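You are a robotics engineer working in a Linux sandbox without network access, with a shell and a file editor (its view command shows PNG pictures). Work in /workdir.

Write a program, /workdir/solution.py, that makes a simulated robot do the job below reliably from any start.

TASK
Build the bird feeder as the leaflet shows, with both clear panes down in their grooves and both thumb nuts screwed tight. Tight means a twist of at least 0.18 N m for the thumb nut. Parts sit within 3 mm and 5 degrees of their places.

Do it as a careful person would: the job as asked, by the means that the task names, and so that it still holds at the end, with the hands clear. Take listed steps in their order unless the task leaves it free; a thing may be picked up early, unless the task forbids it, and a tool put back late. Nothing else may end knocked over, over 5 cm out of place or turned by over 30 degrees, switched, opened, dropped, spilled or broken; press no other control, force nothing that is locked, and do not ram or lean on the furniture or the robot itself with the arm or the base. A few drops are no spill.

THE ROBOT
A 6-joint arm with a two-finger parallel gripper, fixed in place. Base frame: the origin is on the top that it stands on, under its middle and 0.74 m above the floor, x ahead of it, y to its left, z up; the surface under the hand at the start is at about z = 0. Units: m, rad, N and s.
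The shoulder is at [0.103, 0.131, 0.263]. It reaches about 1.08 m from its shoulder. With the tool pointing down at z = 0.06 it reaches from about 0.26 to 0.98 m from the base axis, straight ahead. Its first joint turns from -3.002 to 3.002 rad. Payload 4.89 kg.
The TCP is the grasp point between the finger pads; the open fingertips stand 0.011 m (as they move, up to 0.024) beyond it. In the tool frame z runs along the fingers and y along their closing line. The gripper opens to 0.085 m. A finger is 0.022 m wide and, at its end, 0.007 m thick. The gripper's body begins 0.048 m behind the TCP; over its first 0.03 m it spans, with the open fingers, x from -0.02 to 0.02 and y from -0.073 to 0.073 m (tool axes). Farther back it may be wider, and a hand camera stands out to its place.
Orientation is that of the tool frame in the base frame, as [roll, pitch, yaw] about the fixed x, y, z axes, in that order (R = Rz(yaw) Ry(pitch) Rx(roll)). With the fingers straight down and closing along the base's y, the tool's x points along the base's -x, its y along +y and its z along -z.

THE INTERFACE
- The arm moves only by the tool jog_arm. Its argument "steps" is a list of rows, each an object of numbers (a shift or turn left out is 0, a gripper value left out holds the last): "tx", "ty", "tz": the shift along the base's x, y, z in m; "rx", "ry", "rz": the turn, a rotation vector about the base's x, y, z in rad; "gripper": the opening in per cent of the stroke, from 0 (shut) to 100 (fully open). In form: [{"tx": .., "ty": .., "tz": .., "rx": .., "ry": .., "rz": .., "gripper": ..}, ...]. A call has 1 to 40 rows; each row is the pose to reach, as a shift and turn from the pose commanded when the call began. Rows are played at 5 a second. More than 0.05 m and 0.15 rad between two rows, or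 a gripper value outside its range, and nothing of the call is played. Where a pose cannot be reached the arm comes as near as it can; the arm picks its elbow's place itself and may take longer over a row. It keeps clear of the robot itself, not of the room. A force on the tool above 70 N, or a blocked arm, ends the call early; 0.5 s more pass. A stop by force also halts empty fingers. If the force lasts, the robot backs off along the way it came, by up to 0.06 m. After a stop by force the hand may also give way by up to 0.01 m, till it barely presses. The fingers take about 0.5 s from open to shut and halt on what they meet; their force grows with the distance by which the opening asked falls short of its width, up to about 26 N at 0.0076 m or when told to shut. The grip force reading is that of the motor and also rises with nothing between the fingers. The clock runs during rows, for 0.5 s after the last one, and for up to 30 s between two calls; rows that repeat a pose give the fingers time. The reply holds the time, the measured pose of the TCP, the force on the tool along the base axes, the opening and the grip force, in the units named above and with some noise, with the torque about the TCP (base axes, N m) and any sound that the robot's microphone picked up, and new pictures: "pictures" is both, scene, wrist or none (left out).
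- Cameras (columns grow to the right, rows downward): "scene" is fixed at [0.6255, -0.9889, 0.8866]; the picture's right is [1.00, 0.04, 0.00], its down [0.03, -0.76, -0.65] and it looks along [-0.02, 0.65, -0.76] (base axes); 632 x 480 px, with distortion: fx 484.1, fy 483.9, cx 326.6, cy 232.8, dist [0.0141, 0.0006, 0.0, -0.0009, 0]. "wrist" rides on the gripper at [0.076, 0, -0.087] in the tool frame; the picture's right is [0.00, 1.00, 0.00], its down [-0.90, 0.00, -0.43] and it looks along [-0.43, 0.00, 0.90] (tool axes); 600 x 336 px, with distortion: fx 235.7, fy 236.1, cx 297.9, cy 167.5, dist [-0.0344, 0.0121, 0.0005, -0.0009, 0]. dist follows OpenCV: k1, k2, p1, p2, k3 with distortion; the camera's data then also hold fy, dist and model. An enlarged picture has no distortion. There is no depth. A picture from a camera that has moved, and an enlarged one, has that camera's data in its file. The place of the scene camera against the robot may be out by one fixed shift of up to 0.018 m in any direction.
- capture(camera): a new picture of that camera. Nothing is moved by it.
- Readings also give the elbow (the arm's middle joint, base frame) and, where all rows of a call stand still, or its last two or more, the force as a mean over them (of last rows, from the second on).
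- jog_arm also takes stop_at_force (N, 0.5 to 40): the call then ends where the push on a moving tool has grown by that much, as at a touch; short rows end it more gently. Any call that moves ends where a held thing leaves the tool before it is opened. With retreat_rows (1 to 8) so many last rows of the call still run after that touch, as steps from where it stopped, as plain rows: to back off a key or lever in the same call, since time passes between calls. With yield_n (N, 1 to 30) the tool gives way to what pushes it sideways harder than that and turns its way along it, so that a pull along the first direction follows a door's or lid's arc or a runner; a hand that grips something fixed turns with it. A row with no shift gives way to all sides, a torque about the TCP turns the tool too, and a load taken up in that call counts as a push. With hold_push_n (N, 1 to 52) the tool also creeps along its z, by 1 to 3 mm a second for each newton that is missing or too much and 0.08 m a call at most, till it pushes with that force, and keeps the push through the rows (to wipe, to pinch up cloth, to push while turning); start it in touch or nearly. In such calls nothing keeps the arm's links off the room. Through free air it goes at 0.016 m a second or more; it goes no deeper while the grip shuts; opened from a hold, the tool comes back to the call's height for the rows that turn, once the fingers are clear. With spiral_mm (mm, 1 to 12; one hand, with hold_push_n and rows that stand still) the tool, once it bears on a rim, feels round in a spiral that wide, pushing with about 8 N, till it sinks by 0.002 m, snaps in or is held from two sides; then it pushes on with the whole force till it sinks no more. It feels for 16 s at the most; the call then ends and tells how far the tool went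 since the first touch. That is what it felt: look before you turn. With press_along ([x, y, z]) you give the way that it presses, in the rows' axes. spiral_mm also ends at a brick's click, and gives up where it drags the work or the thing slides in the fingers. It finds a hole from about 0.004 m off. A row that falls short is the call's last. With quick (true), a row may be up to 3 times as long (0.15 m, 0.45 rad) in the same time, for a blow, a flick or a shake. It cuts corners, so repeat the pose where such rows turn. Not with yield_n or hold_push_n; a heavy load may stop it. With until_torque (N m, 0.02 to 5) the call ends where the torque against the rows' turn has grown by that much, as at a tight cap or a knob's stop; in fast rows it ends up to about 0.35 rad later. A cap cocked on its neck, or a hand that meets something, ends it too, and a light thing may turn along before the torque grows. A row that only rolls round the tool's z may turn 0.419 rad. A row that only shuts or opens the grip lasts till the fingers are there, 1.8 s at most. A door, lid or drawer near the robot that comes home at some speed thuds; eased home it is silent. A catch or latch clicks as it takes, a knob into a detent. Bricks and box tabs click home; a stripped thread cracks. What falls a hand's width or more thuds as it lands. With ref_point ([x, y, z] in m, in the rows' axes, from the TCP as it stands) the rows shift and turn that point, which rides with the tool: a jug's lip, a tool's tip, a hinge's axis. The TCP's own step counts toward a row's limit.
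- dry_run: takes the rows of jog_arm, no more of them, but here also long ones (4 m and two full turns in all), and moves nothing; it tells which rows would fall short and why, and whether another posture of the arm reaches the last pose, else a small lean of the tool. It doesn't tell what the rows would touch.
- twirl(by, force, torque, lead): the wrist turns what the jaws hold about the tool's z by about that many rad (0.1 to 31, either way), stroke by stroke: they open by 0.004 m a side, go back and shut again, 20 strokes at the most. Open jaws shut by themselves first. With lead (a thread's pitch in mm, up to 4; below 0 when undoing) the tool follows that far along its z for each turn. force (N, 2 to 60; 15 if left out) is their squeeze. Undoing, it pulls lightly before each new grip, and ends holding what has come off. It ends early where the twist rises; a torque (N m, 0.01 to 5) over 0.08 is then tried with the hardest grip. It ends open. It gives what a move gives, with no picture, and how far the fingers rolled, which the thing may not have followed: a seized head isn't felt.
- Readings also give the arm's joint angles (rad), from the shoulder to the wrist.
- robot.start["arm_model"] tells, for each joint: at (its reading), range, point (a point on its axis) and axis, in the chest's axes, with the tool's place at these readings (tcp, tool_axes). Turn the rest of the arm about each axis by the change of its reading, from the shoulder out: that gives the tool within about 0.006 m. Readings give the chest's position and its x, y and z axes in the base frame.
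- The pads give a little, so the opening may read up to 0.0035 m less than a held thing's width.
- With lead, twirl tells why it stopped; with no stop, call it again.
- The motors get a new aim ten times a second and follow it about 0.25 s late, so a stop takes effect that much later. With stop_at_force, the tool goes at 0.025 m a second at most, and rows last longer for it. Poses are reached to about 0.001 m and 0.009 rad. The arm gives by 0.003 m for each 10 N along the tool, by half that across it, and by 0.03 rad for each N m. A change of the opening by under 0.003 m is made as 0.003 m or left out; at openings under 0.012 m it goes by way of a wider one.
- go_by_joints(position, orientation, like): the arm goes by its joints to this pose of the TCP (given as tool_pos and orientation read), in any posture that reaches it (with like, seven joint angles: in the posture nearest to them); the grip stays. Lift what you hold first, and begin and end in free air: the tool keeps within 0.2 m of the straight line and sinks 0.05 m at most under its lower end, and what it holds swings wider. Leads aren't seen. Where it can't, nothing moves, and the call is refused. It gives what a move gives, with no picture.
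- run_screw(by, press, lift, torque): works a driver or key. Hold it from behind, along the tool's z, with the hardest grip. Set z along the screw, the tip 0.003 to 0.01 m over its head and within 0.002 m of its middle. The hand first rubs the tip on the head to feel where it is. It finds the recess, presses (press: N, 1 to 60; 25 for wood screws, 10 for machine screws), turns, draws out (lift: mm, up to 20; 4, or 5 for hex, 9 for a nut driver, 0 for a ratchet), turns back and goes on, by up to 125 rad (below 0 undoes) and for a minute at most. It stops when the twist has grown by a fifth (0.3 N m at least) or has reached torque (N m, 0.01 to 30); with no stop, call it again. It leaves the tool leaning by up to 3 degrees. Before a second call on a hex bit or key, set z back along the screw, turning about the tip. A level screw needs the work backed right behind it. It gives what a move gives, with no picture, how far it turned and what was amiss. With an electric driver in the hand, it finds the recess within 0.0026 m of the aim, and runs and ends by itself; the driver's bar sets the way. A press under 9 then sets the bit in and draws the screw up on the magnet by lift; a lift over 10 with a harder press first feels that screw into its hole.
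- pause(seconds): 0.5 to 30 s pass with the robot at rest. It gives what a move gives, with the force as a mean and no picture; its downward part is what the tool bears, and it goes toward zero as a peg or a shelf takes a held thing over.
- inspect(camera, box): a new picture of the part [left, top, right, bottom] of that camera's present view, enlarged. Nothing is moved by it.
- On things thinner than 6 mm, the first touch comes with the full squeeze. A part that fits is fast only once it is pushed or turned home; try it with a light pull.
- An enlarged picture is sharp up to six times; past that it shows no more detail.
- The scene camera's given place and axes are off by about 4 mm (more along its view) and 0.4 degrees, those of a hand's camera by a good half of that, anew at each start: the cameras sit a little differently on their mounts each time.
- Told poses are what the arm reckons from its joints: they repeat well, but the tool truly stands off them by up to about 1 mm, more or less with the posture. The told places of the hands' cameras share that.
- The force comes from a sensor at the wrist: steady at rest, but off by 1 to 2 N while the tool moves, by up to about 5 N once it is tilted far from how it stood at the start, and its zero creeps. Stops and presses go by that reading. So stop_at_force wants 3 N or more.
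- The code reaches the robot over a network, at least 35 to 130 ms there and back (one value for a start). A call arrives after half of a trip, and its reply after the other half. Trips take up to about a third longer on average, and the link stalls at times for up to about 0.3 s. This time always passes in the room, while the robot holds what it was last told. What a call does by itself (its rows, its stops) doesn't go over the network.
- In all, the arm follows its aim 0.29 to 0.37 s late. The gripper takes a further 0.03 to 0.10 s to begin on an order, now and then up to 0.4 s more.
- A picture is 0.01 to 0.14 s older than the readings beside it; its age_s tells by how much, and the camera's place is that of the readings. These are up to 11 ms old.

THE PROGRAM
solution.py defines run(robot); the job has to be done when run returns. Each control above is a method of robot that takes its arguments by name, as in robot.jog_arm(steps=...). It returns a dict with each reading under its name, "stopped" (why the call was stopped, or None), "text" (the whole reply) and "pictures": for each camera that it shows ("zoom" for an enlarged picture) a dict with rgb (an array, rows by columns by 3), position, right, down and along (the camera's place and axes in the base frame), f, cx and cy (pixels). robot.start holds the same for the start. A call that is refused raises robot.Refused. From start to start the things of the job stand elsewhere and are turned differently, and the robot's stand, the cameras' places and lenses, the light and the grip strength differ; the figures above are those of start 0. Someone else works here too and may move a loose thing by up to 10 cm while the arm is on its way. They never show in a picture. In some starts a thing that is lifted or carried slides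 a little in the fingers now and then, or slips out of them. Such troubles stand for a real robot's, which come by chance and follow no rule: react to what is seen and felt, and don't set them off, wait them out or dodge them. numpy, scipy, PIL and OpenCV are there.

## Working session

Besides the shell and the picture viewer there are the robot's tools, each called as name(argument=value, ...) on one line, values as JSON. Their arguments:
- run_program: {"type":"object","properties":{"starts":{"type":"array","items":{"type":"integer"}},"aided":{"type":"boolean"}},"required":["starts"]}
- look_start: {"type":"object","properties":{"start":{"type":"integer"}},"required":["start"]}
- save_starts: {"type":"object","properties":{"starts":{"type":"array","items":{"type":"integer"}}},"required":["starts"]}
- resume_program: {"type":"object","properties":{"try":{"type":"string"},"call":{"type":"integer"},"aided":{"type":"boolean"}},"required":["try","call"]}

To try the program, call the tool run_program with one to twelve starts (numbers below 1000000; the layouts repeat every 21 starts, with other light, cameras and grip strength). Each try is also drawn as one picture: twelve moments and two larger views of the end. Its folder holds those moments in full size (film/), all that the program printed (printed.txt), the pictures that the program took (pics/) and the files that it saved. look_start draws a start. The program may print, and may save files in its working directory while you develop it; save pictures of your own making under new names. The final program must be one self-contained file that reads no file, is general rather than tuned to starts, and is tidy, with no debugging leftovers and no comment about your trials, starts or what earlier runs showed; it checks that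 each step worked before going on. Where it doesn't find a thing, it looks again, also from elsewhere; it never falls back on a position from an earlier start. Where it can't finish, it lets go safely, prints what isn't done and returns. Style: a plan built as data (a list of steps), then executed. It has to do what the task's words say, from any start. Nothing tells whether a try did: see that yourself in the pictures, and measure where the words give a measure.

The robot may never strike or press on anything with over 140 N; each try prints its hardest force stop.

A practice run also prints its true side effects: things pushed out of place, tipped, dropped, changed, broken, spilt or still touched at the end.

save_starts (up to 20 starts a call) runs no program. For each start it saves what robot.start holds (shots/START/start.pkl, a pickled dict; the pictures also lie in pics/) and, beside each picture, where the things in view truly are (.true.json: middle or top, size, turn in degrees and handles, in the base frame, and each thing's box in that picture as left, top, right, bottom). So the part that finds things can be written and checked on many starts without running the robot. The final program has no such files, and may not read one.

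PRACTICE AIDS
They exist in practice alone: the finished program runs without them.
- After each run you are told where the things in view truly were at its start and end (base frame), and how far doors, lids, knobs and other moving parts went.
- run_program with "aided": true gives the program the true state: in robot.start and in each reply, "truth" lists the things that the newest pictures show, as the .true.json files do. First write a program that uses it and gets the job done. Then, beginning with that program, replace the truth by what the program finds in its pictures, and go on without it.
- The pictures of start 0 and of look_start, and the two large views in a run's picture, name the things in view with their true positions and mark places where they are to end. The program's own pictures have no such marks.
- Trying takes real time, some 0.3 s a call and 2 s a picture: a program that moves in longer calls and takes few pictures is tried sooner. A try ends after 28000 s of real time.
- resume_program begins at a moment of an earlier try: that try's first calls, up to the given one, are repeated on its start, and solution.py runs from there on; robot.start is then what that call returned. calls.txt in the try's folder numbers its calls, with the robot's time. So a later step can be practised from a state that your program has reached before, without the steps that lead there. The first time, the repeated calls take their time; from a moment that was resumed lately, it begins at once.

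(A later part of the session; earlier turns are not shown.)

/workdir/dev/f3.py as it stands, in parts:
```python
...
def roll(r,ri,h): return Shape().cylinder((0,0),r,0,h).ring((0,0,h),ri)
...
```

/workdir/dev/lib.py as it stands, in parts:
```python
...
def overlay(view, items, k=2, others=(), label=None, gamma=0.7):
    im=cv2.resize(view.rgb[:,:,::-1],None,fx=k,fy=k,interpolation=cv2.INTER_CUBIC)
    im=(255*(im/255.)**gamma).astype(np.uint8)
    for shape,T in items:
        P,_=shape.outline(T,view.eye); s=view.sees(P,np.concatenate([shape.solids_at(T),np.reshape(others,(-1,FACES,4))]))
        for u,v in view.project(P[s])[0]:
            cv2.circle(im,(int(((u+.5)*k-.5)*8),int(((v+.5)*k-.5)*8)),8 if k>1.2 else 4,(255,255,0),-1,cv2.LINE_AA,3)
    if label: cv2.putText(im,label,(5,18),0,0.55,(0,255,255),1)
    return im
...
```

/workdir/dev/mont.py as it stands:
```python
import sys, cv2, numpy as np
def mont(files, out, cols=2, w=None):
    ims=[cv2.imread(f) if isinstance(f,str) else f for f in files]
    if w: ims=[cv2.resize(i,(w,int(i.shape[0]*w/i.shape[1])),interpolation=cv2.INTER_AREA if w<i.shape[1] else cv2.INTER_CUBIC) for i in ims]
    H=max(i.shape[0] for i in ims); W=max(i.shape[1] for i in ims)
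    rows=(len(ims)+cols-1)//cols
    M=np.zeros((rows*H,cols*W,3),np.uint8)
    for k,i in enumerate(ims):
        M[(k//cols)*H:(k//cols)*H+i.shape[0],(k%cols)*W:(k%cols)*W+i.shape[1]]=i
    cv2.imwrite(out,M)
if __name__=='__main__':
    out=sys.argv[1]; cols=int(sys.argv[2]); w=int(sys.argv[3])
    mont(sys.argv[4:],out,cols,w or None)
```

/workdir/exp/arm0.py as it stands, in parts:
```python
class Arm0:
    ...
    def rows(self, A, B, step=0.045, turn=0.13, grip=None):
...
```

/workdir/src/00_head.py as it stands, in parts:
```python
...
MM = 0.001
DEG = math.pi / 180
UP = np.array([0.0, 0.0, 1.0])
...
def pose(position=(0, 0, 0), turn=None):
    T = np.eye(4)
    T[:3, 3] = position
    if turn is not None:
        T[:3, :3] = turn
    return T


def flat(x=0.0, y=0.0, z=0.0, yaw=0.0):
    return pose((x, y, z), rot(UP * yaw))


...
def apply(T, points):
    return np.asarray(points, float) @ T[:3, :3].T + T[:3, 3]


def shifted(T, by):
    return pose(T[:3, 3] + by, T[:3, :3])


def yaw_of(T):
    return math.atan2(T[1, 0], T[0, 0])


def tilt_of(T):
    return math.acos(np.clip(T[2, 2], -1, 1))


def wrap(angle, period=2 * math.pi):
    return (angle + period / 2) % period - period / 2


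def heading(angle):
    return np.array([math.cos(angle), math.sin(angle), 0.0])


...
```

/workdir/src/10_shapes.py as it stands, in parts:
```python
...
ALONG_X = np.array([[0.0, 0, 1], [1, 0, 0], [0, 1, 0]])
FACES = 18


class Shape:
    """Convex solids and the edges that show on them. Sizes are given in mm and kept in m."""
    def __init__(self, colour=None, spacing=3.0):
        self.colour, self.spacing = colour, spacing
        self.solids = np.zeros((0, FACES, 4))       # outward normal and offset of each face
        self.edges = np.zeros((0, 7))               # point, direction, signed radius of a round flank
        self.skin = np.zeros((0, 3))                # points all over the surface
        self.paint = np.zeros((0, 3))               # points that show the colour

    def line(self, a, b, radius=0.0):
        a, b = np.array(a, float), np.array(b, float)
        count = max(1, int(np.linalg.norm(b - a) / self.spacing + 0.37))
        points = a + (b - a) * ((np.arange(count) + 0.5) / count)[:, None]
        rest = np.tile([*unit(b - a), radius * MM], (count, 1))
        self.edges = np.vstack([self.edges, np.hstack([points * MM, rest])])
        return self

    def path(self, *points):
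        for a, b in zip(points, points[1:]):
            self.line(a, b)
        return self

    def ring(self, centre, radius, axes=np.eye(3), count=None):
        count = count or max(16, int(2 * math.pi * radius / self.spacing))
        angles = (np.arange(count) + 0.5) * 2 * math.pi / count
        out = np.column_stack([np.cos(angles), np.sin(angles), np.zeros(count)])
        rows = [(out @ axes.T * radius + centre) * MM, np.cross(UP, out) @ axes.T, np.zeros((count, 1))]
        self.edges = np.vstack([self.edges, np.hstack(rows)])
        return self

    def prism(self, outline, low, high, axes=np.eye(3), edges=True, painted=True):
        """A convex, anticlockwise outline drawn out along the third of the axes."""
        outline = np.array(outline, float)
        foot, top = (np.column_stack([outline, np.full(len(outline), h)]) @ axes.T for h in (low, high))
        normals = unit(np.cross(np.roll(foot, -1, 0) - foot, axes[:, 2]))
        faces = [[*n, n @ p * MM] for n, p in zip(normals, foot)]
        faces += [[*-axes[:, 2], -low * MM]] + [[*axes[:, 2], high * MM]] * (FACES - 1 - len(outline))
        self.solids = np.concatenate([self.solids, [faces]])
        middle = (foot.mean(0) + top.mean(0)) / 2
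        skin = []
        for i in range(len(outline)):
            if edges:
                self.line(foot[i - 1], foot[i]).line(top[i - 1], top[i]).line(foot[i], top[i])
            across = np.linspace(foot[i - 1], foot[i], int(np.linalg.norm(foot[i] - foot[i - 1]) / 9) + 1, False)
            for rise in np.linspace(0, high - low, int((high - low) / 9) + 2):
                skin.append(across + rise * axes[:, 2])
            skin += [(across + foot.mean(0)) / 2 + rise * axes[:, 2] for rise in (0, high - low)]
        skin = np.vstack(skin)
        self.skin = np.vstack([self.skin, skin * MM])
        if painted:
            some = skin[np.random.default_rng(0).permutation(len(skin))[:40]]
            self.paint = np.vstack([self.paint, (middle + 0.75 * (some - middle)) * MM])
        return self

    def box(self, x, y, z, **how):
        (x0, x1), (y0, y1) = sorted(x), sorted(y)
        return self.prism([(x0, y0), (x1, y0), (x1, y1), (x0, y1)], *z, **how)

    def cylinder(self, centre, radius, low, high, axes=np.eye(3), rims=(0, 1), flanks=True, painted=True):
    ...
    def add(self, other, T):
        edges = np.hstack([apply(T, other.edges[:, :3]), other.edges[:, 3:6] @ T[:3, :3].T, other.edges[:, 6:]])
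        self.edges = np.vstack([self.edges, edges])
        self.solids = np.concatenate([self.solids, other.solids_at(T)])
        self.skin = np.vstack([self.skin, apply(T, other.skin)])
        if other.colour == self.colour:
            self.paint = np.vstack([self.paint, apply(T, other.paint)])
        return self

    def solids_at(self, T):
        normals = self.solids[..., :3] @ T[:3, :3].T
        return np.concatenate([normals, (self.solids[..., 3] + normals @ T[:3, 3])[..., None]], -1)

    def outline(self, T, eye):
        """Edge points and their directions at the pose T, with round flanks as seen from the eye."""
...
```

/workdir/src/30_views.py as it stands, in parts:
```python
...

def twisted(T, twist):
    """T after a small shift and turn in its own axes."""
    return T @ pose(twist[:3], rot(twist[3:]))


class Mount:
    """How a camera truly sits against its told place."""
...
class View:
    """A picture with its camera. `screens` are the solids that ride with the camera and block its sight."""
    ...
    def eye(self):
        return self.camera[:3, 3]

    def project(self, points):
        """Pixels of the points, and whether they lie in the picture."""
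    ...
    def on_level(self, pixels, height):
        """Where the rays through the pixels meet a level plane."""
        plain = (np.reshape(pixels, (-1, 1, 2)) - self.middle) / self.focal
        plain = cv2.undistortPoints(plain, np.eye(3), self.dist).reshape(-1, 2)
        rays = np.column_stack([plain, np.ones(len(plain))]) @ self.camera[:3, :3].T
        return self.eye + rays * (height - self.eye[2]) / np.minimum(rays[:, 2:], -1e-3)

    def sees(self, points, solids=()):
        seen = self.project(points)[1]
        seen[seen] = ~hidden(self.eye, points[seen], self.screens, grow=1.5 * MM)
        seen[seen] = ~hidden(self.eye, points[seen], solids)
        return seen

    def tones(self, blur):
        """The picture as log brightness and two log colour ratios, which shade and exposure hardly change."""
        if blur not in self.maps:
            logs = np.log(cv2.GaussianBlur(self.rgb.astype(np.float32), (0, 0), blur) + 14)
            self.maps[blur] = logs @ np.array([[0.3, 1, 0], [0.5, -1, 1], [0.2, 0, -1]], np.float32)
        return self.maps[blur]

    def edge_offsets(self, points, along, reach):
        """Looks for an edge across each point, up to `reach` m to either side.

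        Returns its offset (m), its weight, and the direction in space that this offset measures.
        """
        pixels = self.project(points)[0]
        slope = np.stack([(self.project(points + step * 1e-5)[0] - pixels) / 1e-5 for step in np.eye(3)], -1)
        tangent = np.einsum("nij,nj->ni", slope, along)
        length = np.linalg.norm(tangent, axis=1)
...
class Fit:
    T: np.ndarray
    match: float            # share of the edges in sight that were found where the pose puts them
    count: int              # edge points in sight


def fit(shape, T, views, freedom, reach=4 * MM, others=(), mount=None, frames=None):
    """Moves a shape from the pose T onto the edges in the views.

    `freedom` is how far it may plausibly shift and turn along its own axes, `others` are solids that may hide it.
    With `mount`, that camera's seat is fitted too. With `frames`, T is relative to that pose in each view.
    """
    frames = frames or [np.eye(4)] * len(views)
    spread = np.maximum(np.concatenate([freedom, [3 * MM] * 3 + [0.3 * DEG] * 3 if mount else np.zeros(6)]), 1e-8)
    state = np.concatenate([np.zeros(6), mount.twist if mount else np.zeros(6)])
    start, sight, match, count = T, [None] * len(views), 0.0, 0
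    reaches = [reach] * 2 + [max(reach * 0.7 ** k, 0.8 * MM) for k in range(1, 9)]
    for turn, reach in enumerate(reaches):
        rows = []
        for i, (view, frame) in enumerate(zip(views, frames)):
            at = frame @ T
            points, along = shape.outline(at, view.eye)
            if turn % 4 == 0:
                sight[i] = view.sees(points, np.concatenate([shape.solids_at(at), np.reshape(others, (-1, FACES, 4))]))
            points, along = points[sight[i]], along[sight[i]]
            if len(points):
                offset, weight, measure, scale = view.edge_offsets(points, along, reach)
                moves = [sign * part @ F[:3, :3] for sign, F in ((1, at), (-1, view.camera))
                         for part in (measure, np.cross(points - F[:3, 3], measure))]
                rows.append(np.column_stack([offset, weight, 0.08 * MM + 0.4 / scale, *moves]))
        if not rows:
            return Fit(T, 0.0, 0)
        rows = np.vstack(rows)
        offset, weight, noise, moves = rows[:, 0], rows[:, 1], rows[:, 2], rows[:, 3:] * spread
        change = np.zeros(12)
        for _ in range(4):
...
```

View /workdir/pics/a.png

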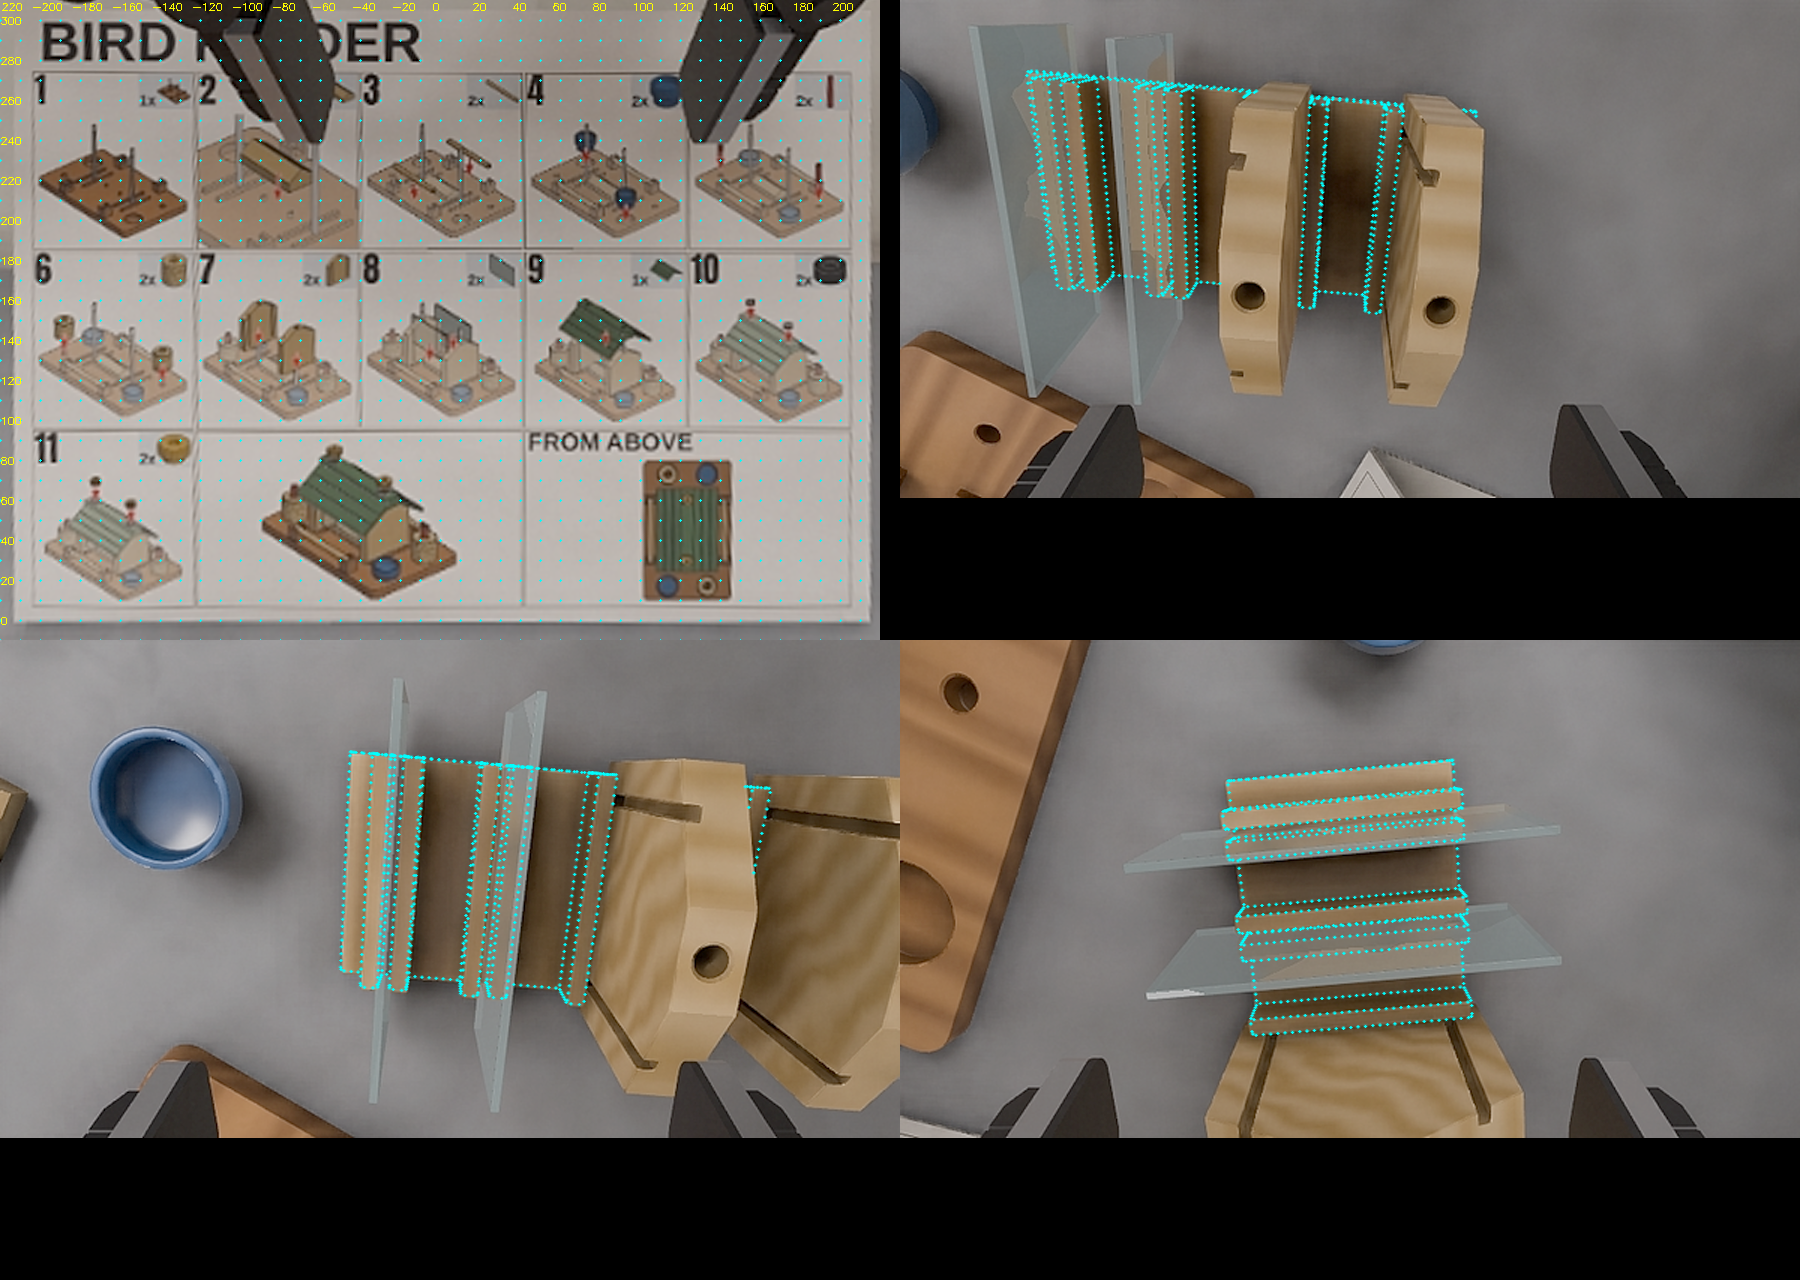

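```bash
cd /workdir && python3 - <<'EOF'
s=open('src/10_shapes.py').read()
s=s.replace("FACES = 18\n","ALONG_Y = np.array([[1.0, 0, 0], [0, 0, -1], [0, 1, 0]])\nFACES = 18\n",1)
open('src/10_shapes.py','w').write(s)
EOF
cat > src/20_kit.py <<'EOF'


# ---------------------------------------------------------------- the kit

def floor_shape():
    s = Shape("brown", 4).box((-160, 160), (-100, 100), (0, 18), edges=False)
    for k in (1, -1):
        s.line((-148, 100 * k, 18), (148, 100 * k, 18)).line((160 * k, -88, 18), (160 * k, 88, 18))
        s.cylinder((70 * k, 0), 3.9, 18, 168, rims=(1,), painted=False)
        s.cylinder((25 * k, 0), 3, 18, 24, rims=(1,), flanks=False, painted=False)
        s.box((54.7 * k, 60.5 * k), (-45, 45), (18, 24), painted=False)
        s.box((79.5 * k, 85.4 * k), (-45, 45), (18, 24), painted=False)
        s.ring((128 * k, 45 * k, 18), 6.1).ring((127.8 * k, -45 * k, 18), 21.1)
        for j in (1, -1):
            for x, y, top in (((60.3, 82), (72.8, 78.3), 41.7), ((60.3, 82), (91.5, 97.6), 41.7),
                              ((76, 82), (78.3, 91.5), 41.7), ((60.3, 76), (78.3, 91.5), 31)):
                s.box(np.multiply(x, k), np.multiply(y, j), (18, top), painted=False)
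    return s


def leaflet_shape():
    """The leaning sheet with its printed grid, and the room behind it."""
    s = Shape("white", 10)
    rise = np.array([0, math.sin(30 * DEG), math.cos(30 * DEG)])
    s.prism([(0.5, 0), (190, 0), (154, 266)], -213, 213, ALONG_X, edges=False, painted=False)
    lines = [((-213, v), (213, v)) for v in (0, 7, 96, 186, 274, 307)]
    lines += [((u, 0), (u, 307)) for u in (-213, 213)] + [((u, 7), (u, 274)) for u in (-205, -123, 41, 205)]
    lines += [((u, 96), (u, 274)) for u in (-41, 123)]
    for ends in lines:
        s.line(*[(u, 0, 0) + rise * v for u, v in ends])
    return s


def gable_shape():
    """The grooves are in the face toward +y."""
    s = Shape("wood").prism([(-50, 0), (50, 0), (50, 85), (14, 110), (-14, 110), (-50, 85)], -9, 9, ALONG_Y)
    for k in (1, -1):
        near, far = (33.8 * k, 96.3), (38.2 * k, 93.2)
        s.path((near[0], 9, 20), *[(x, y, z) for (x, z), y in ((near, 9), (near, 4), (far, 4), (far, 9))],
               (far[0], 9, 20))
    return s.ring((0, 0, 110), 4.4)


def roof_shape():
    s = Shape("green").box((-95, 95), (-14, 14), (38.3, 58))
    s.prism([(14, 38.3), (68, 0), (70.2, 7.2), (14, 45.5)], -95, 95, ALONG_X, edges=False)
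    s.prism([(-68, 0), (-14, 38.3), (-14, 45.5), (-70.2, 7.2)], -95, 95, ALONG_X, edges=False)
    for k in (1, -1):
        s.path((95, 14 * k, 45.5), (95, 70.2 * k, 7.2), (-95, 70.2 * k, 7.2), (-95, 14 * k, 45.5), (95, 14 * k, 45.5))
        s.ring((70 * k, 0, 58), 4.4)
    return s


def perch_rack_shape():
    s = Shape("wood").box((-55, 55), (-40, 40), (0, 4))
    for x in ((-55, -45), (45, 55)):
        for y in ((-40, -28.3), (-15.7, 15.7), (28.3, 40)):
            s.box(x, y, (4, 21.3))
    return s


def peg_block_shape():
    return Shape("wood").box((-45, 45), (-20, 20), (0, 25)).ring((24, 0, 25), 7.3).ring((-24, 0, 25), 7.3)


def stand_shape():
    s = Shape("wood").box((-45, 45), (-95, 95), (0, 6))
    for slot, half in ((-72, 9.8), (-15, 9.8), (35, 2.3), (75, 2.3)):
        for k in (1, -1):
            s.box((-45, 45), (slot + k * half, slot + k * (half + 6.8)), (6, 26), painted=False)
    return s


def ring_shape(colour, outer, inner, height, bevel=0.0):
    s = Shape(colour, 1.5).cylinder((0, 0), outer, 0, height - bevel)
    return s.ring((0, 0, height - bevel), inner)


@dataclass(eq=False)
class Kind:
    """A sort of thing. Its origin is under its middle, and the fingers close along its y."""
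    name: str
    shape: Shape
    turns: int = 2              # it looks the same at this many turns about z; 0 if it is round
    width: float = 0.0          # between the fingers
    tips: float = 0.0           # height on it down to which the fingertips go
    offsets: tuple = (0.0,)     # places along its x where it may be taken
    holds: tuple = ()           # (kind, pose) of what a holder comes with


WEDGE = Kind("seed wedge", Shape("wood").prism([(-20, 0), (20, 0), (20, 12), (0, 26), (-20, 12)], -45, 45, ALONG_X),
             2, 40 * MM, 2.5 * MM, (22 * MM, -22 * MM))
PERCH = Kind("perch", Shape("wood").cylinder((0, 6), 6, -74.5, 74.5, ALONG_X), 2, 12 * MM, -2 * MM)
DISH = Kind("water dish", Shape("blue").cylinder((0, 0), 24.8, 16, 33.6).ring((0, 0, 33.6), 21.7)
            .cylinder((0, 0), 20.6, 0, 16, rims=(0,)), 0, 50 * MM, 18 * MM)
PEG = Kind("suet peg", Shape("red", 2).cylinder((0, 0), 6, 0, 79.2), 0, 12 * MM, 58 * MM)
ROLL = Kind("suet roll", ring_shape("suet", 23, 7.5, 45, 1.6), 0, 46 * MM, 19 * MM)
GABLE = Kind("gable", gable_shape(), 1, 18 * MM, 88 * MM)
PANE = Kind("pane", Shape("glass").box((-65, 65), (-1.5, 1.5), (0, 76)), 2, 3 * MM, 56 * MM)
ROOF = Kind("roof", roof_shape(), 2, 28 * MM, 47 * MM)
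WASHER = Kind("washer", ring_shape("black", 11, 4.5, 9), 0, 22 * MM, 1.5 * MM)
NUT = Kind("thumb nut", Shape("brass", 1.5).cylinder((0, 0), 13.35, 6, 15.7).ring((0, 0, 15.7), 4.4)
           .cylinder((0, 0), 8, 0, 6, rims=(), flanks=False, painted=False), 0, 27 * MM, 6 * MM)

FLOOR = Kind("feeder floor", floor_shape())
LEAFLET = Kind("leaflet", leaflet_shape(), 1)
PEG_BLOCK = Kind("peg block", peg_block_shape(), holds=tuple((PEG, flat(x * MM, 0, 5 * MM)) for x in (24, -24)))
PERCH_RACK = Kind("perch rack", perch_rack_shape(), holds=tuple((PERCH, flat(0, y * MM, 14 * MM)) for y in (22, -22)))
STAND = Kind("gable stand", stand_shape(), 1, holds=tuple(
    (kind, flat(0, y * MM, 6 * MM)) for kind, y in ((GABLE, -72), (GABLE, -15), (PANE, 35), (PANE, 75))))
EOF
cat > dev/c1.py <<'EOF'
exec(open('/workdir/dev/lib.py').read())
# colour statistics in hue / saturation of log ratios
log=pickle.load(open('runs/004_start0/log.pkl','rb'))
m=Mount(); m.twist=pickle.load(open('dev/twist0_-0.5.pkl','rb'))
def chroma(v):
    t=v.tones(0.8); c=t[...,1:]; lum=t[...,0]
    ok=(np.linalg.norm(c,axis=-1)<0.3)&(lum>np.log(60))
    return t-np.median(t[ok],0)
ims=[]
for s,cam in ((2,'scene'),(9,'scene'),(18,'scene'),(13,'scene'),(1,'wrist'),(14,'wrist')):
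    v=View(pickle.load(open(f'shots/{s}/start.pkl','rb'))['pictures'][cam],Mount()); t=chroma(v)
    Tr=json.load(open(f'shots/{s}/pics/000_{cam}.true.json'))['things']; out={}
    for th in Tr:
        if 'box' not in th: continue
        l,tp,r,b=th['box']; w,h=r-l,b-tp; p=t[max(0,int(tp+h*.3)):int(b-h*.3)+1,max(0,int(l+w*.3)):int(r-w*.3)+1].reshape(-1,3)
        if len(p): q=np.median(p,0); out[th['name'].split()[-1]]='%.1f/%.0f/%.2f'%(q[0],math.atan2(q[2],q[1])/DEG,np.hypot(q[1],q[2]))
    print(s,cam,out)
def st(i,*uv):
    t=chroma(View(log[i]['pic'],m)); 
    for u,v in uv: q=t[v,u]; print(log[i]['tag'],(u,v),'%.1f/%.0f/%.2f'%(q[0],math.atan2(q[2],q[1])/DEG,np.hypot(q[1],q[2])),end='  ')
    print()
st(56,(250,150),(380,150),(112,108),(185,188)); st(53,(380,190),(300,160)); st(44,(250,150),(300,80),(530,240)); st(42,(240,180),(100,280)); st(50,(300,150),(240,150),(228,178),(180,275)); st(39,(300,120),(340,170)); st(37,(300,170),(300,260)); st(34,(200,220),(380,200)); st(32,(330,130),(300,210)); st(10,(300,100),(380,180))
EOF
python3 dev/c1.py
```

```text
2 scene {'floor': '-0.3/47/0.45', 'gable': '-0.1/61/0.37', 'pane': '-0.0/-171/0.14', 'perch': '-0.1/59/0.27', 'peg': '-0.7/15/1.05', 'roll': '0.1/63/0.23', 'dish': '-0.5/-142/0.60', 'washer': '-1.7/-65/0.02', 'wedge': '0.3/59/0.18'}
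9 scene {'floor': '-0.1/46/0.45', 'gable': '0.1/60/0.35', 'pane': '0.2/-174/0.10', 'perch': '0.1/58/0.24', 'peg': '-0.6/15/1.04', 'roll': '0.0/64/0.30', 'dish': '-0.2/-143/0.59', 'washer': '-1.5/38/0.01', 'wedge': '0.3/59/0.23'}
18 scene {'floor': '-0.2/52/0.46', 'gable': '-0.4/67/0.45', 'pane': '-0.1/121/0.06', 'perch': '0.2/66/0.28', 'peg': '-0.7/28/0.95', 'roll': '-0.0/70/0.31', 'dish': '-0.7/-129/0.36', 'washer': '-1.3/-133/0.07', 'wedge': '0.3/67/0.22'}
13 scene {'floor': '-0.1/42/0.32', 'gable': '-0.0/64/0.29', 'pane': '0.1/-159/0.09', 'perch': '0.2/57/0.13', 'peg': '-0.6/9/0.94', 'roll': '0.0/66/0.21', 'dish': '-0.4/-143/0.66', 'washer': '-1.4/-137/0.06', 'wedge': '0.3/58/0.11'}
1 wrist {'floor': '-0.3/51/0.49', 'gable': '-0.4/64/0.52', 'pane': '0.0/67/0.14', 'perch': '-0.0/61/0.29', 'peg': '-0.8/17/0.73', 'roll': '-0.0/64/0.28', 'washer': '-0.7/176/0.01', 'wedge': '0.2/62/0.20'}
14 wrist {'floor': '0.0/44/0.40', 'perch': '0.0/56/0.33', 'peg': '-0.8/17/1.02', 'roll': '0.1/64/0.29', 'washer': '-1.0/-82/0.01', 'gable': '-0.2/58/0.40', 'dish': '-0.5/-139/0.46'}
roof (250, 150) -0.4/131/0.40  roof (380, 150) -0.6/128/0.42  roof (112, 108) -0.0/78/1.36  roof (185, 188) 0.1/77/1.18  
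nut (380, 190) -0.4/79/1.48  nut (300, 160) -0.5/79/1.53  
suet roll (250, 150) 0.4/62/0.30  suet roll (300, 80) 0.1/65/0.31  suet roll (530, 240) -0.5/78/1.45  
sealing washer (240, 180) -0.9/28/0.02  sealing washer (100, 280) -0.2/31/0.42  
suet peg (300, 150) 0.2/57/0.37  suet peg (240, 150) -0.6/16/0.96  suet peg (228, 178) -0.3/9/0.92  suet peg (180, 275) -0.4/63/0.40  
seed wedge (300, 120) 0.3/60/0.27  seed wedge (340, 170) -0.1/64/0.51  
water dish (300, 170) -0.1/-124/0.19  water dish (300, 260) -1.5/-149/0.88  
pane (200, 220) -0.0/174/0.08  pane (380, 200) 0.0/179/0.07  
gable (330, 130) 0.2/63/0.46  gable (300, 210) -0.1/62/0.43  
floor (300, 100) -0.1/47/0.50  floor (380, 180) -0.7/50/0.63  
```

```bash
cd /workdir && python3 - <<'EOF'
s=open('src/10_shapes.py').read()
s=s.replace("        self.paint = np.zeros((0, 3))               # points that show the colour\n","        self.paint = {}                             # colour: points that show it\n")
s=s.replace("            self.paint = np.vstack([self.paint, (middle + 0.75 * (some - middle)) * MM])\n","            self.painted(self.colour, (middle + 0.75 * (some - middle)) * MM)\n")
s=s.replace("""        if other.colour == self.colour:
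            self.paint = np.vstack([self.paint, apply(T, other.paint)])
        return self
""","""        for colour, points in other.paint.items():
            self.painted(colour, apply(T, points))
        return self

    def painted(self, colour, points):
        self.paint[colour] = np.vstack([self.paint.get(colour, points[:0]), points])
""")
open('src/10_shapes.py','w').write(s)
s=open('src/20_kit.py').read()
s=s.replace('ring_shape("suet"','ring_shape("wood"').replace('Shape("white", 10)','Shape(spacing=10)')
open('src/20_kit.py','w').write(s)
s=open('src/30_views.py').read()
s=s.replace('''    def edge_offsets(self''','''    def share(self, colour):
        """How much each pixel is of that colour, judged against the grey of the table."""
        if "hue" not in self.maps:
            tones = self.tones(0.8)
            some = tones[::3, ::3].reshape(-1, 3)
            some = some[some[:, 0] > min(math.log(60), np.median(some[:, 0]))]
            grey = np.array([np.median(some[:, 0]), 0, 0])
            for within in (0.3, 0.15, 0.08):
                near = some[np.linalg.norm(some[:, 1:] - grey[1:], axis=1) < within]
                grey = np.median(near, 0) if len(near) > 200 else grey
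            light, red, yellow = np.moveaxis(tones - grey.astype(np.float32), -1, 0)
            self.maps.update(light=light, hue=np.arctan2(yellow, red) / DEG, depth=np.hypot(red, yellow))
        if colour not in self.maps:
            if colour == "black":
                share = ramp(self.maps["light"], -0.4, -0.75) * ramp(self.maps["depth"], 0.3, 0.15)
            else:
                hue, spread, least, most = COLOURS[colour]
                share = ramp(abs(wrap(self.maps["hue"] - hue, 360)), spread * 1.7, spread)
                share *= ramp(self.maps["depth"], least / 2, least) * ramp(self.maps["depth"], most * 1.4, most)
            self.maps[colour] = share.astype(np.float32)
        return self.maps[colour]

    def edginess(self, spread):
        """For eight directions, how clear an edge runs that way within `spread` pixels."""
        if ("edges", spread) not in self.maps:
            tones = self.tones(0.8)
            across, down = (cv2.Sobel(tones, cv2.CV_32F, *way, scale=1 / 8) for way in ((1, 0), (0, 1)))
            xx, xy, yy = (np.sum(a * b, -1) for a, b in ((across, across), (across, down), (down, down)))
            strength, twice = (xx + yy) / (xx + yy + 0.04 ** 2), np.arctan2(2 * xy, xx - yy)
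            disc = cv2.getStructuringElement(cv2.MORPH_ELLIPSE, (2 * spread + 1,) * 2)
            maps = [strength * np.maximum(-np.cos(twice - k * math.pi / 4), 0) ** 2 for k in range(8)]
            maps = np.array([cv2.GaussianBlur(cv2.dilate(m, disc), (0, 0), 0.5 + spread / 2) for m in maps])
            self.maps["edges", spread] = (maps - 0.5 * np.roll(maps, 4, 0)).astype(np.float16)
        return self.maps["edges", spread]

    def cells(self, points):
        """Row and column of each point, held within the picture."""
        pixels = np.clip(np.rint(self.project(points)[0]), 0, self.size - 1).astype(int)
        return pixels[..., 1], pixels[..., 0]

    def edge_offsets(self''')
s=s.replace('''def twisted(T, twist):''','''# Hue and its spread in degrees, then the least and the most depth of colour.
COLOURS = {"brown": (47, 8, 0.28, 0.9), "wood": (62, 11, 0.13, 0.65), "red": (14, 14, 0.65, 9),
           "blue": (-138, 22, 0.25, 9), "green": (132, 25, 0.2, 9), "brass": (75, 14, 0.7, 9),
           "glass": (-175, 35, 0.07, 0.25)}


def ramp(values, none, full):
    return np.clip((values - none) / (full - none), 0, 1)


def twisted(T, twist):''')
open('src/30_views.py','w').write(s)
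EOF
cat > src/35_search.py <<'EOF'


# ---------------------------------------------------------------- finding things

NO_SOLIDS = np.zeros((0, FACES, 4))
ON_TABLE = np.array([10 * MM, 10 * MM, 0, 0, 0, 5 * DEG])


def thinned(rows, most):
    return rows[np.linspace(0, len(rows) - 1, min(most, len(rows))).astype(int)]


def square(radius, step):
    """Level offsets on a grid."""
    ticks = np.arange(-math.ceil(radius / step), math.ceil(radius / step) + 1) * step
    return np.stack([*np.meshgrid(ticks, ticks, indexing="ij"), np.zeros((len(ticks),) * 2)], -1)


def surround(skin):
    """Points on the table just outside a thing."""
    ways = np.array([heading(a) for a in np.arange(24) * 15 * DEG])
    corners = skin[np.argmax(skin @ ways.T, 0)] * [1, 1, 0] + ways * 7 * MM
    return np.vstack([corners + (np.roll(corners, 1, 0) - corners) * k for k in (0, 0.33, 0.67)])


def likeness(shape, T, views, others, offsets=np.zeros((1, 3)), slack=2 * MM):
    """How well the shape's edges and its colours agree with the views, at T moved by each of the offsets."""
    solids = np.concatenate([shape.solids_at(T), others])
    around = surround(apply(T, shape.skin))
    total, weights = np.zeros((2, len(offsets))), 0.0
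    for view in views:
        points, along = (thinned(rows, 160) for rows in shape.outline(T, view.eye))
        seen = view.sees(points, solids)
        if seen.sum() < 12:
            continue
        points, along = points[seen], along[seen]
        scale = view.focal[0] / np.linalg.norm(points.mean(0) - view.eye)
        tangent = view.project(points + along * 1e-4)[0] - view.project(points)[0]
        way = np.rint(np.arctan2(tangent[:, 1], tangent[:, 0]) * 8 / math.pi).astype(int) % 8
        edges = view.edginess(int(2 ** np.clip(round(math.log2(slack * scale)), 0, 4)))
        edges = edges[(way, *view.cells(points + offsets[:, None]))].mean(1, dtype=np.float32)
        colours = []
        for colour, paint in shape.paint.items():
            inside, outside = apply(T, thinned(paint, 40)), around[view.sees(around, solids)]
            inside = inside[view.sees(inside, others)]
            if len(inside) > 4 and (colour != "glass" or len(shape.paint) == 1):
                shares = [view.share(colour)[view.cells(p + offsets[:, None])].sum(1) / max(len(p), 1)
                          for p in (inside, outside)]
                colours.append(shares[0] - shares[1])
        weight = seen.mean() * min(scale, 1000)
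        total += weight * np.array([edges, np.mean(colours, 0) if colours else edges])
        weights += weight
    return total / max(weights, 1e-9)


def spots(shape, rest, views, others, centre, radius, most):
    """Places near the centre where the views show the shape's colour."""
    paint = apply(rest, shape.paint[shape.colour])
    size = np.ptp(apply(rest, shape.skin)[:, :2], axis=0).min()
    step = float(np.clip(size / 5, 5 * MM, 15 * MM))
    grid = square(radius, step) + [*centre[:2], paint[:, 2].mean()]
    points = grid.reshape(-1, 3)
    shown, looks = np.zeros(len(points)), np.zeros(len(points))
    for view in views:
        seen = view.project(points)[1]
        share = view.share(shape.colour)[view.cells(points)] * seen
        tinted = share > 0.2
        seen[tinted] = view.sees(points[tinted], others)
        weight = seen / np.linalg.norm(points - view.eye, axis=1) ** 2
        shown, looks = shown + share * weight, looks + weight
    shown = (shown / np.maximum(looks, 1e-9)).reshape(grid.shape[:2])
    shown = ndimage.gaussian_filter(shown, size / 4 / step) - 0.7 * ndimage.gaussian_filter(shown, size / step)
    peaks = np.argwhere((shown == ndimage.maximum_filter(shown, 5)) & (shown > 0.05))
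    return [grid[i, j] * [1, 1, 0] for i, j in sorted(peaks, key=lambda p: -shown[tuple(p)])[:most]]


def match_near(shape, rest, yaws, views, others, place, radius):
    """The best fit of the shape, resting as `rest` and turned by one of the yaws, around a place."""
    step = max(2.5 * MM, radius / 7)
    offsets = square(radius, step).reshape(-1, 3)
    views = sorted((v for v in views if v.sees(place[None] + UP * 0.01)[0] or radius > 0.05),
                   key=lambda v: np.linalg.norm(v.eye - place))[:4]
    trials = []
    for yaw in yaws:
        T = flat(*place, yaw) @ rest
        score = likeness(shape, T, views, others, offsets, step * 0.7).sum(0)
        trials.append((score.max(), shifted(T, offsets[score.argmax()])))
    T = max(trials, key=lambda trial: trial[0])[1]
    found = fit(shape, T, views, ON_TABLE, 1.5 * step, others, level=True)
    found.colour = likeness(shape, found.T, views, others)[1, 0]
    return found


def search(shape, turns, views, others, centre, radius, rest=np.eye(4), most=6):
    """Fits of the shape on the table within the radius of the centre, the best first."""
    size = np.linalg.norm(apply(rest, shape.skin)[:, :2], axis=1).max()
    yaws = np.arange(0, 2 * math.pi / turns, max(7 * MM / size, 5 * DEG)) if turns else [0.0]
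    fits = [match_near(shape, rest, yaws, views, others, place, max(0.45 * size, 12 * MM))
            for place in spots(shape, rest, views, others, centre, radius, most)]
    return sorted(fits, key=lambda found: -found.match - found.colour)
EOF
python3 - <<'EOF'
s=open('/workdir/src/30_views.py').read()
s=s.replace("    count: int              # edge points in sight\n","    count: int              # edge points in sight\n    colour: float = 0.0     # how much more of the thing's colour lies on it than around it\n")
s=s.replace("mount=None, frames=None):","mount=None, level=False):")
s=s.replace("""    With `mount`, that camera's seat is fitted too. With `frames`, T is relative to that pose in each view.
    \"\"\"
    frames = frames or [np.eye(4)] * len(views)
""","""    With `level` these axes are upright, however the thing lies. With `mount`, that camera's seat is fitted too.
    \"\"\"
    if level and tilt_of(T) > 1e-6:
        lying = pose(turn=T[:3, :3])
        found = fit(Shape().add(shape, lying), pose(T[:3, 3]), views, freedom, reach, others)
        return Fit(found.T @ lying, found.match, found.count)
""")
s=s.replace("""        for i, (view, frame) in enumerate(zip(views, frames)):
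            at = frame @ T
            points, along = shape.outline(at, view.eye)
""","""        for i, view in enumerate(views):
            points, along = shape.outline(T, view.eye)
""").replace("shape.solids_at(at)","shape.solids_at(T)").replace("((1, at), (-1","((1, T), (-1")
open('/workdir/src/30_views.py','w').write(s)
EOF
cat > dev/t1.py <<'EOF'
exec(open('/workdir/dev/lib.py').read())
for s in range(20):
    d=pickle.load(open(f'shots/{s}/start.pkl','rb')); v=View(d['pictures']['scene'],Mount())
    tr=json.load(open(f'shots/{s}/pics/000_scene.true.json'))['things'][0]
    t0=time.time(); c=v.on_level(v.size/2,0)[0]
    fs=search(FLOOR.shape,2,[v],NO_SOLIDS,c,0.6)
    f=fs[0]; print(s,(f.T[:2,3]-tr['centre'][:2])*1000,round(wrap(yaw_of(f.T)/DEG-tr['yaw'],180),1),[(round(f.match,2),round(float(f.colour),2)) for f in fs[:3]],round(time.time()-t0,1))
EOF
python3 dev/t1.py
```

```text
0 [ -6.54 -11.06] 0.7 [(0.79, 0.98), (0.5, 0.39), (0.43, 0.06)] 1.5
1 [ 1.15 -6.72] 0.1 [(0.79, 0.97), (0.48, 0.25), (0.45, 0.11)] 1.3
2 [-18.77 -19.91] 0.7 [(0.82, 1.0), (0.38, 0.46), (0.38, 0.45)] 1.9
3 [  4.11 -10.44] 0.1 [(0.71, 0.98), (0.48, 0.86), (0.51, 0.29)] 1.6
4 [-5.2  8.3] -0.6 [(0.79, 0.99), (0.47, 0.29), (0.42, 0.24)] 1.3
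5 [  3.68 -37.11] -0.7 [(0.61, 1.0), (0.44, 0.5), (0.6, 0.26)] 1.6
6 [-8.34 -0.08] -0.8 [(0.83, 0.93), (0.36, 0.32), (0.35, 0.26)] 1.4
7 [-19.39  -5.05] 0.8 [(0.69, 1.0), (0.4, 0.46), (0.42, 0.4)] 1.3
8 [ 11.45 -13.38] -0.8 [(0.61, 1.0), (0.42, 0.42), (0.48, 0.35)] 1.6
9 [10.79 13.72] -0.3 [(0.84, 1.0), (0.47, 0.42), (0.46, 0.32)] 1.8
10 [-3.08  5.36] -0.6 [(0.88, 0.97), (0.46, 0.56), (0.44, 0.16)] 1.1
11 [ 6.56 -0.72] 0.7 [(0.84, 0.97), (0.49, 0.43), (0.48, 0.32)] 1.7
12 [ 8.87 -0.99] 0.4 [(0.84, 0.96), (0.44, 0.42), (0.42, 0.43)] 1.4
13 [ -2.75 -30.31] -0.7 [(0.76, 1.0), (0.43, 0.39), (0.28, 0.52)] 1.7
14 [ 2.59 -0.04] -0.2 [(0.89, 0.98), (0.28, 0.34), (0.42, 0.19)] 1.4
15 [-9.91  5.41] -0.5 [(0.83, 0.99), (0.6, 0.96), (0.52, 0.65)] 1.8
16 [  5.45 -22.01] -0.2 [(0.79, 0.95), (0.49, 0.21), (0.33, 0.1)] 1.2
17 [20.68 15.17] -0.1 [(0.7, 1.0), (0.43, 0.21), (0.3, 0.18)] 1.2
18 [10.6 -0.9] -0.9 [(0.7, 0.98), (0.47, 1.0), (0.51, 0.18)] 1.3
19 [-14.34  -6.97] 0.8 [(0.75, 1.0), (0.5, 0.31), (0.52, 0.27)] 2.0
```

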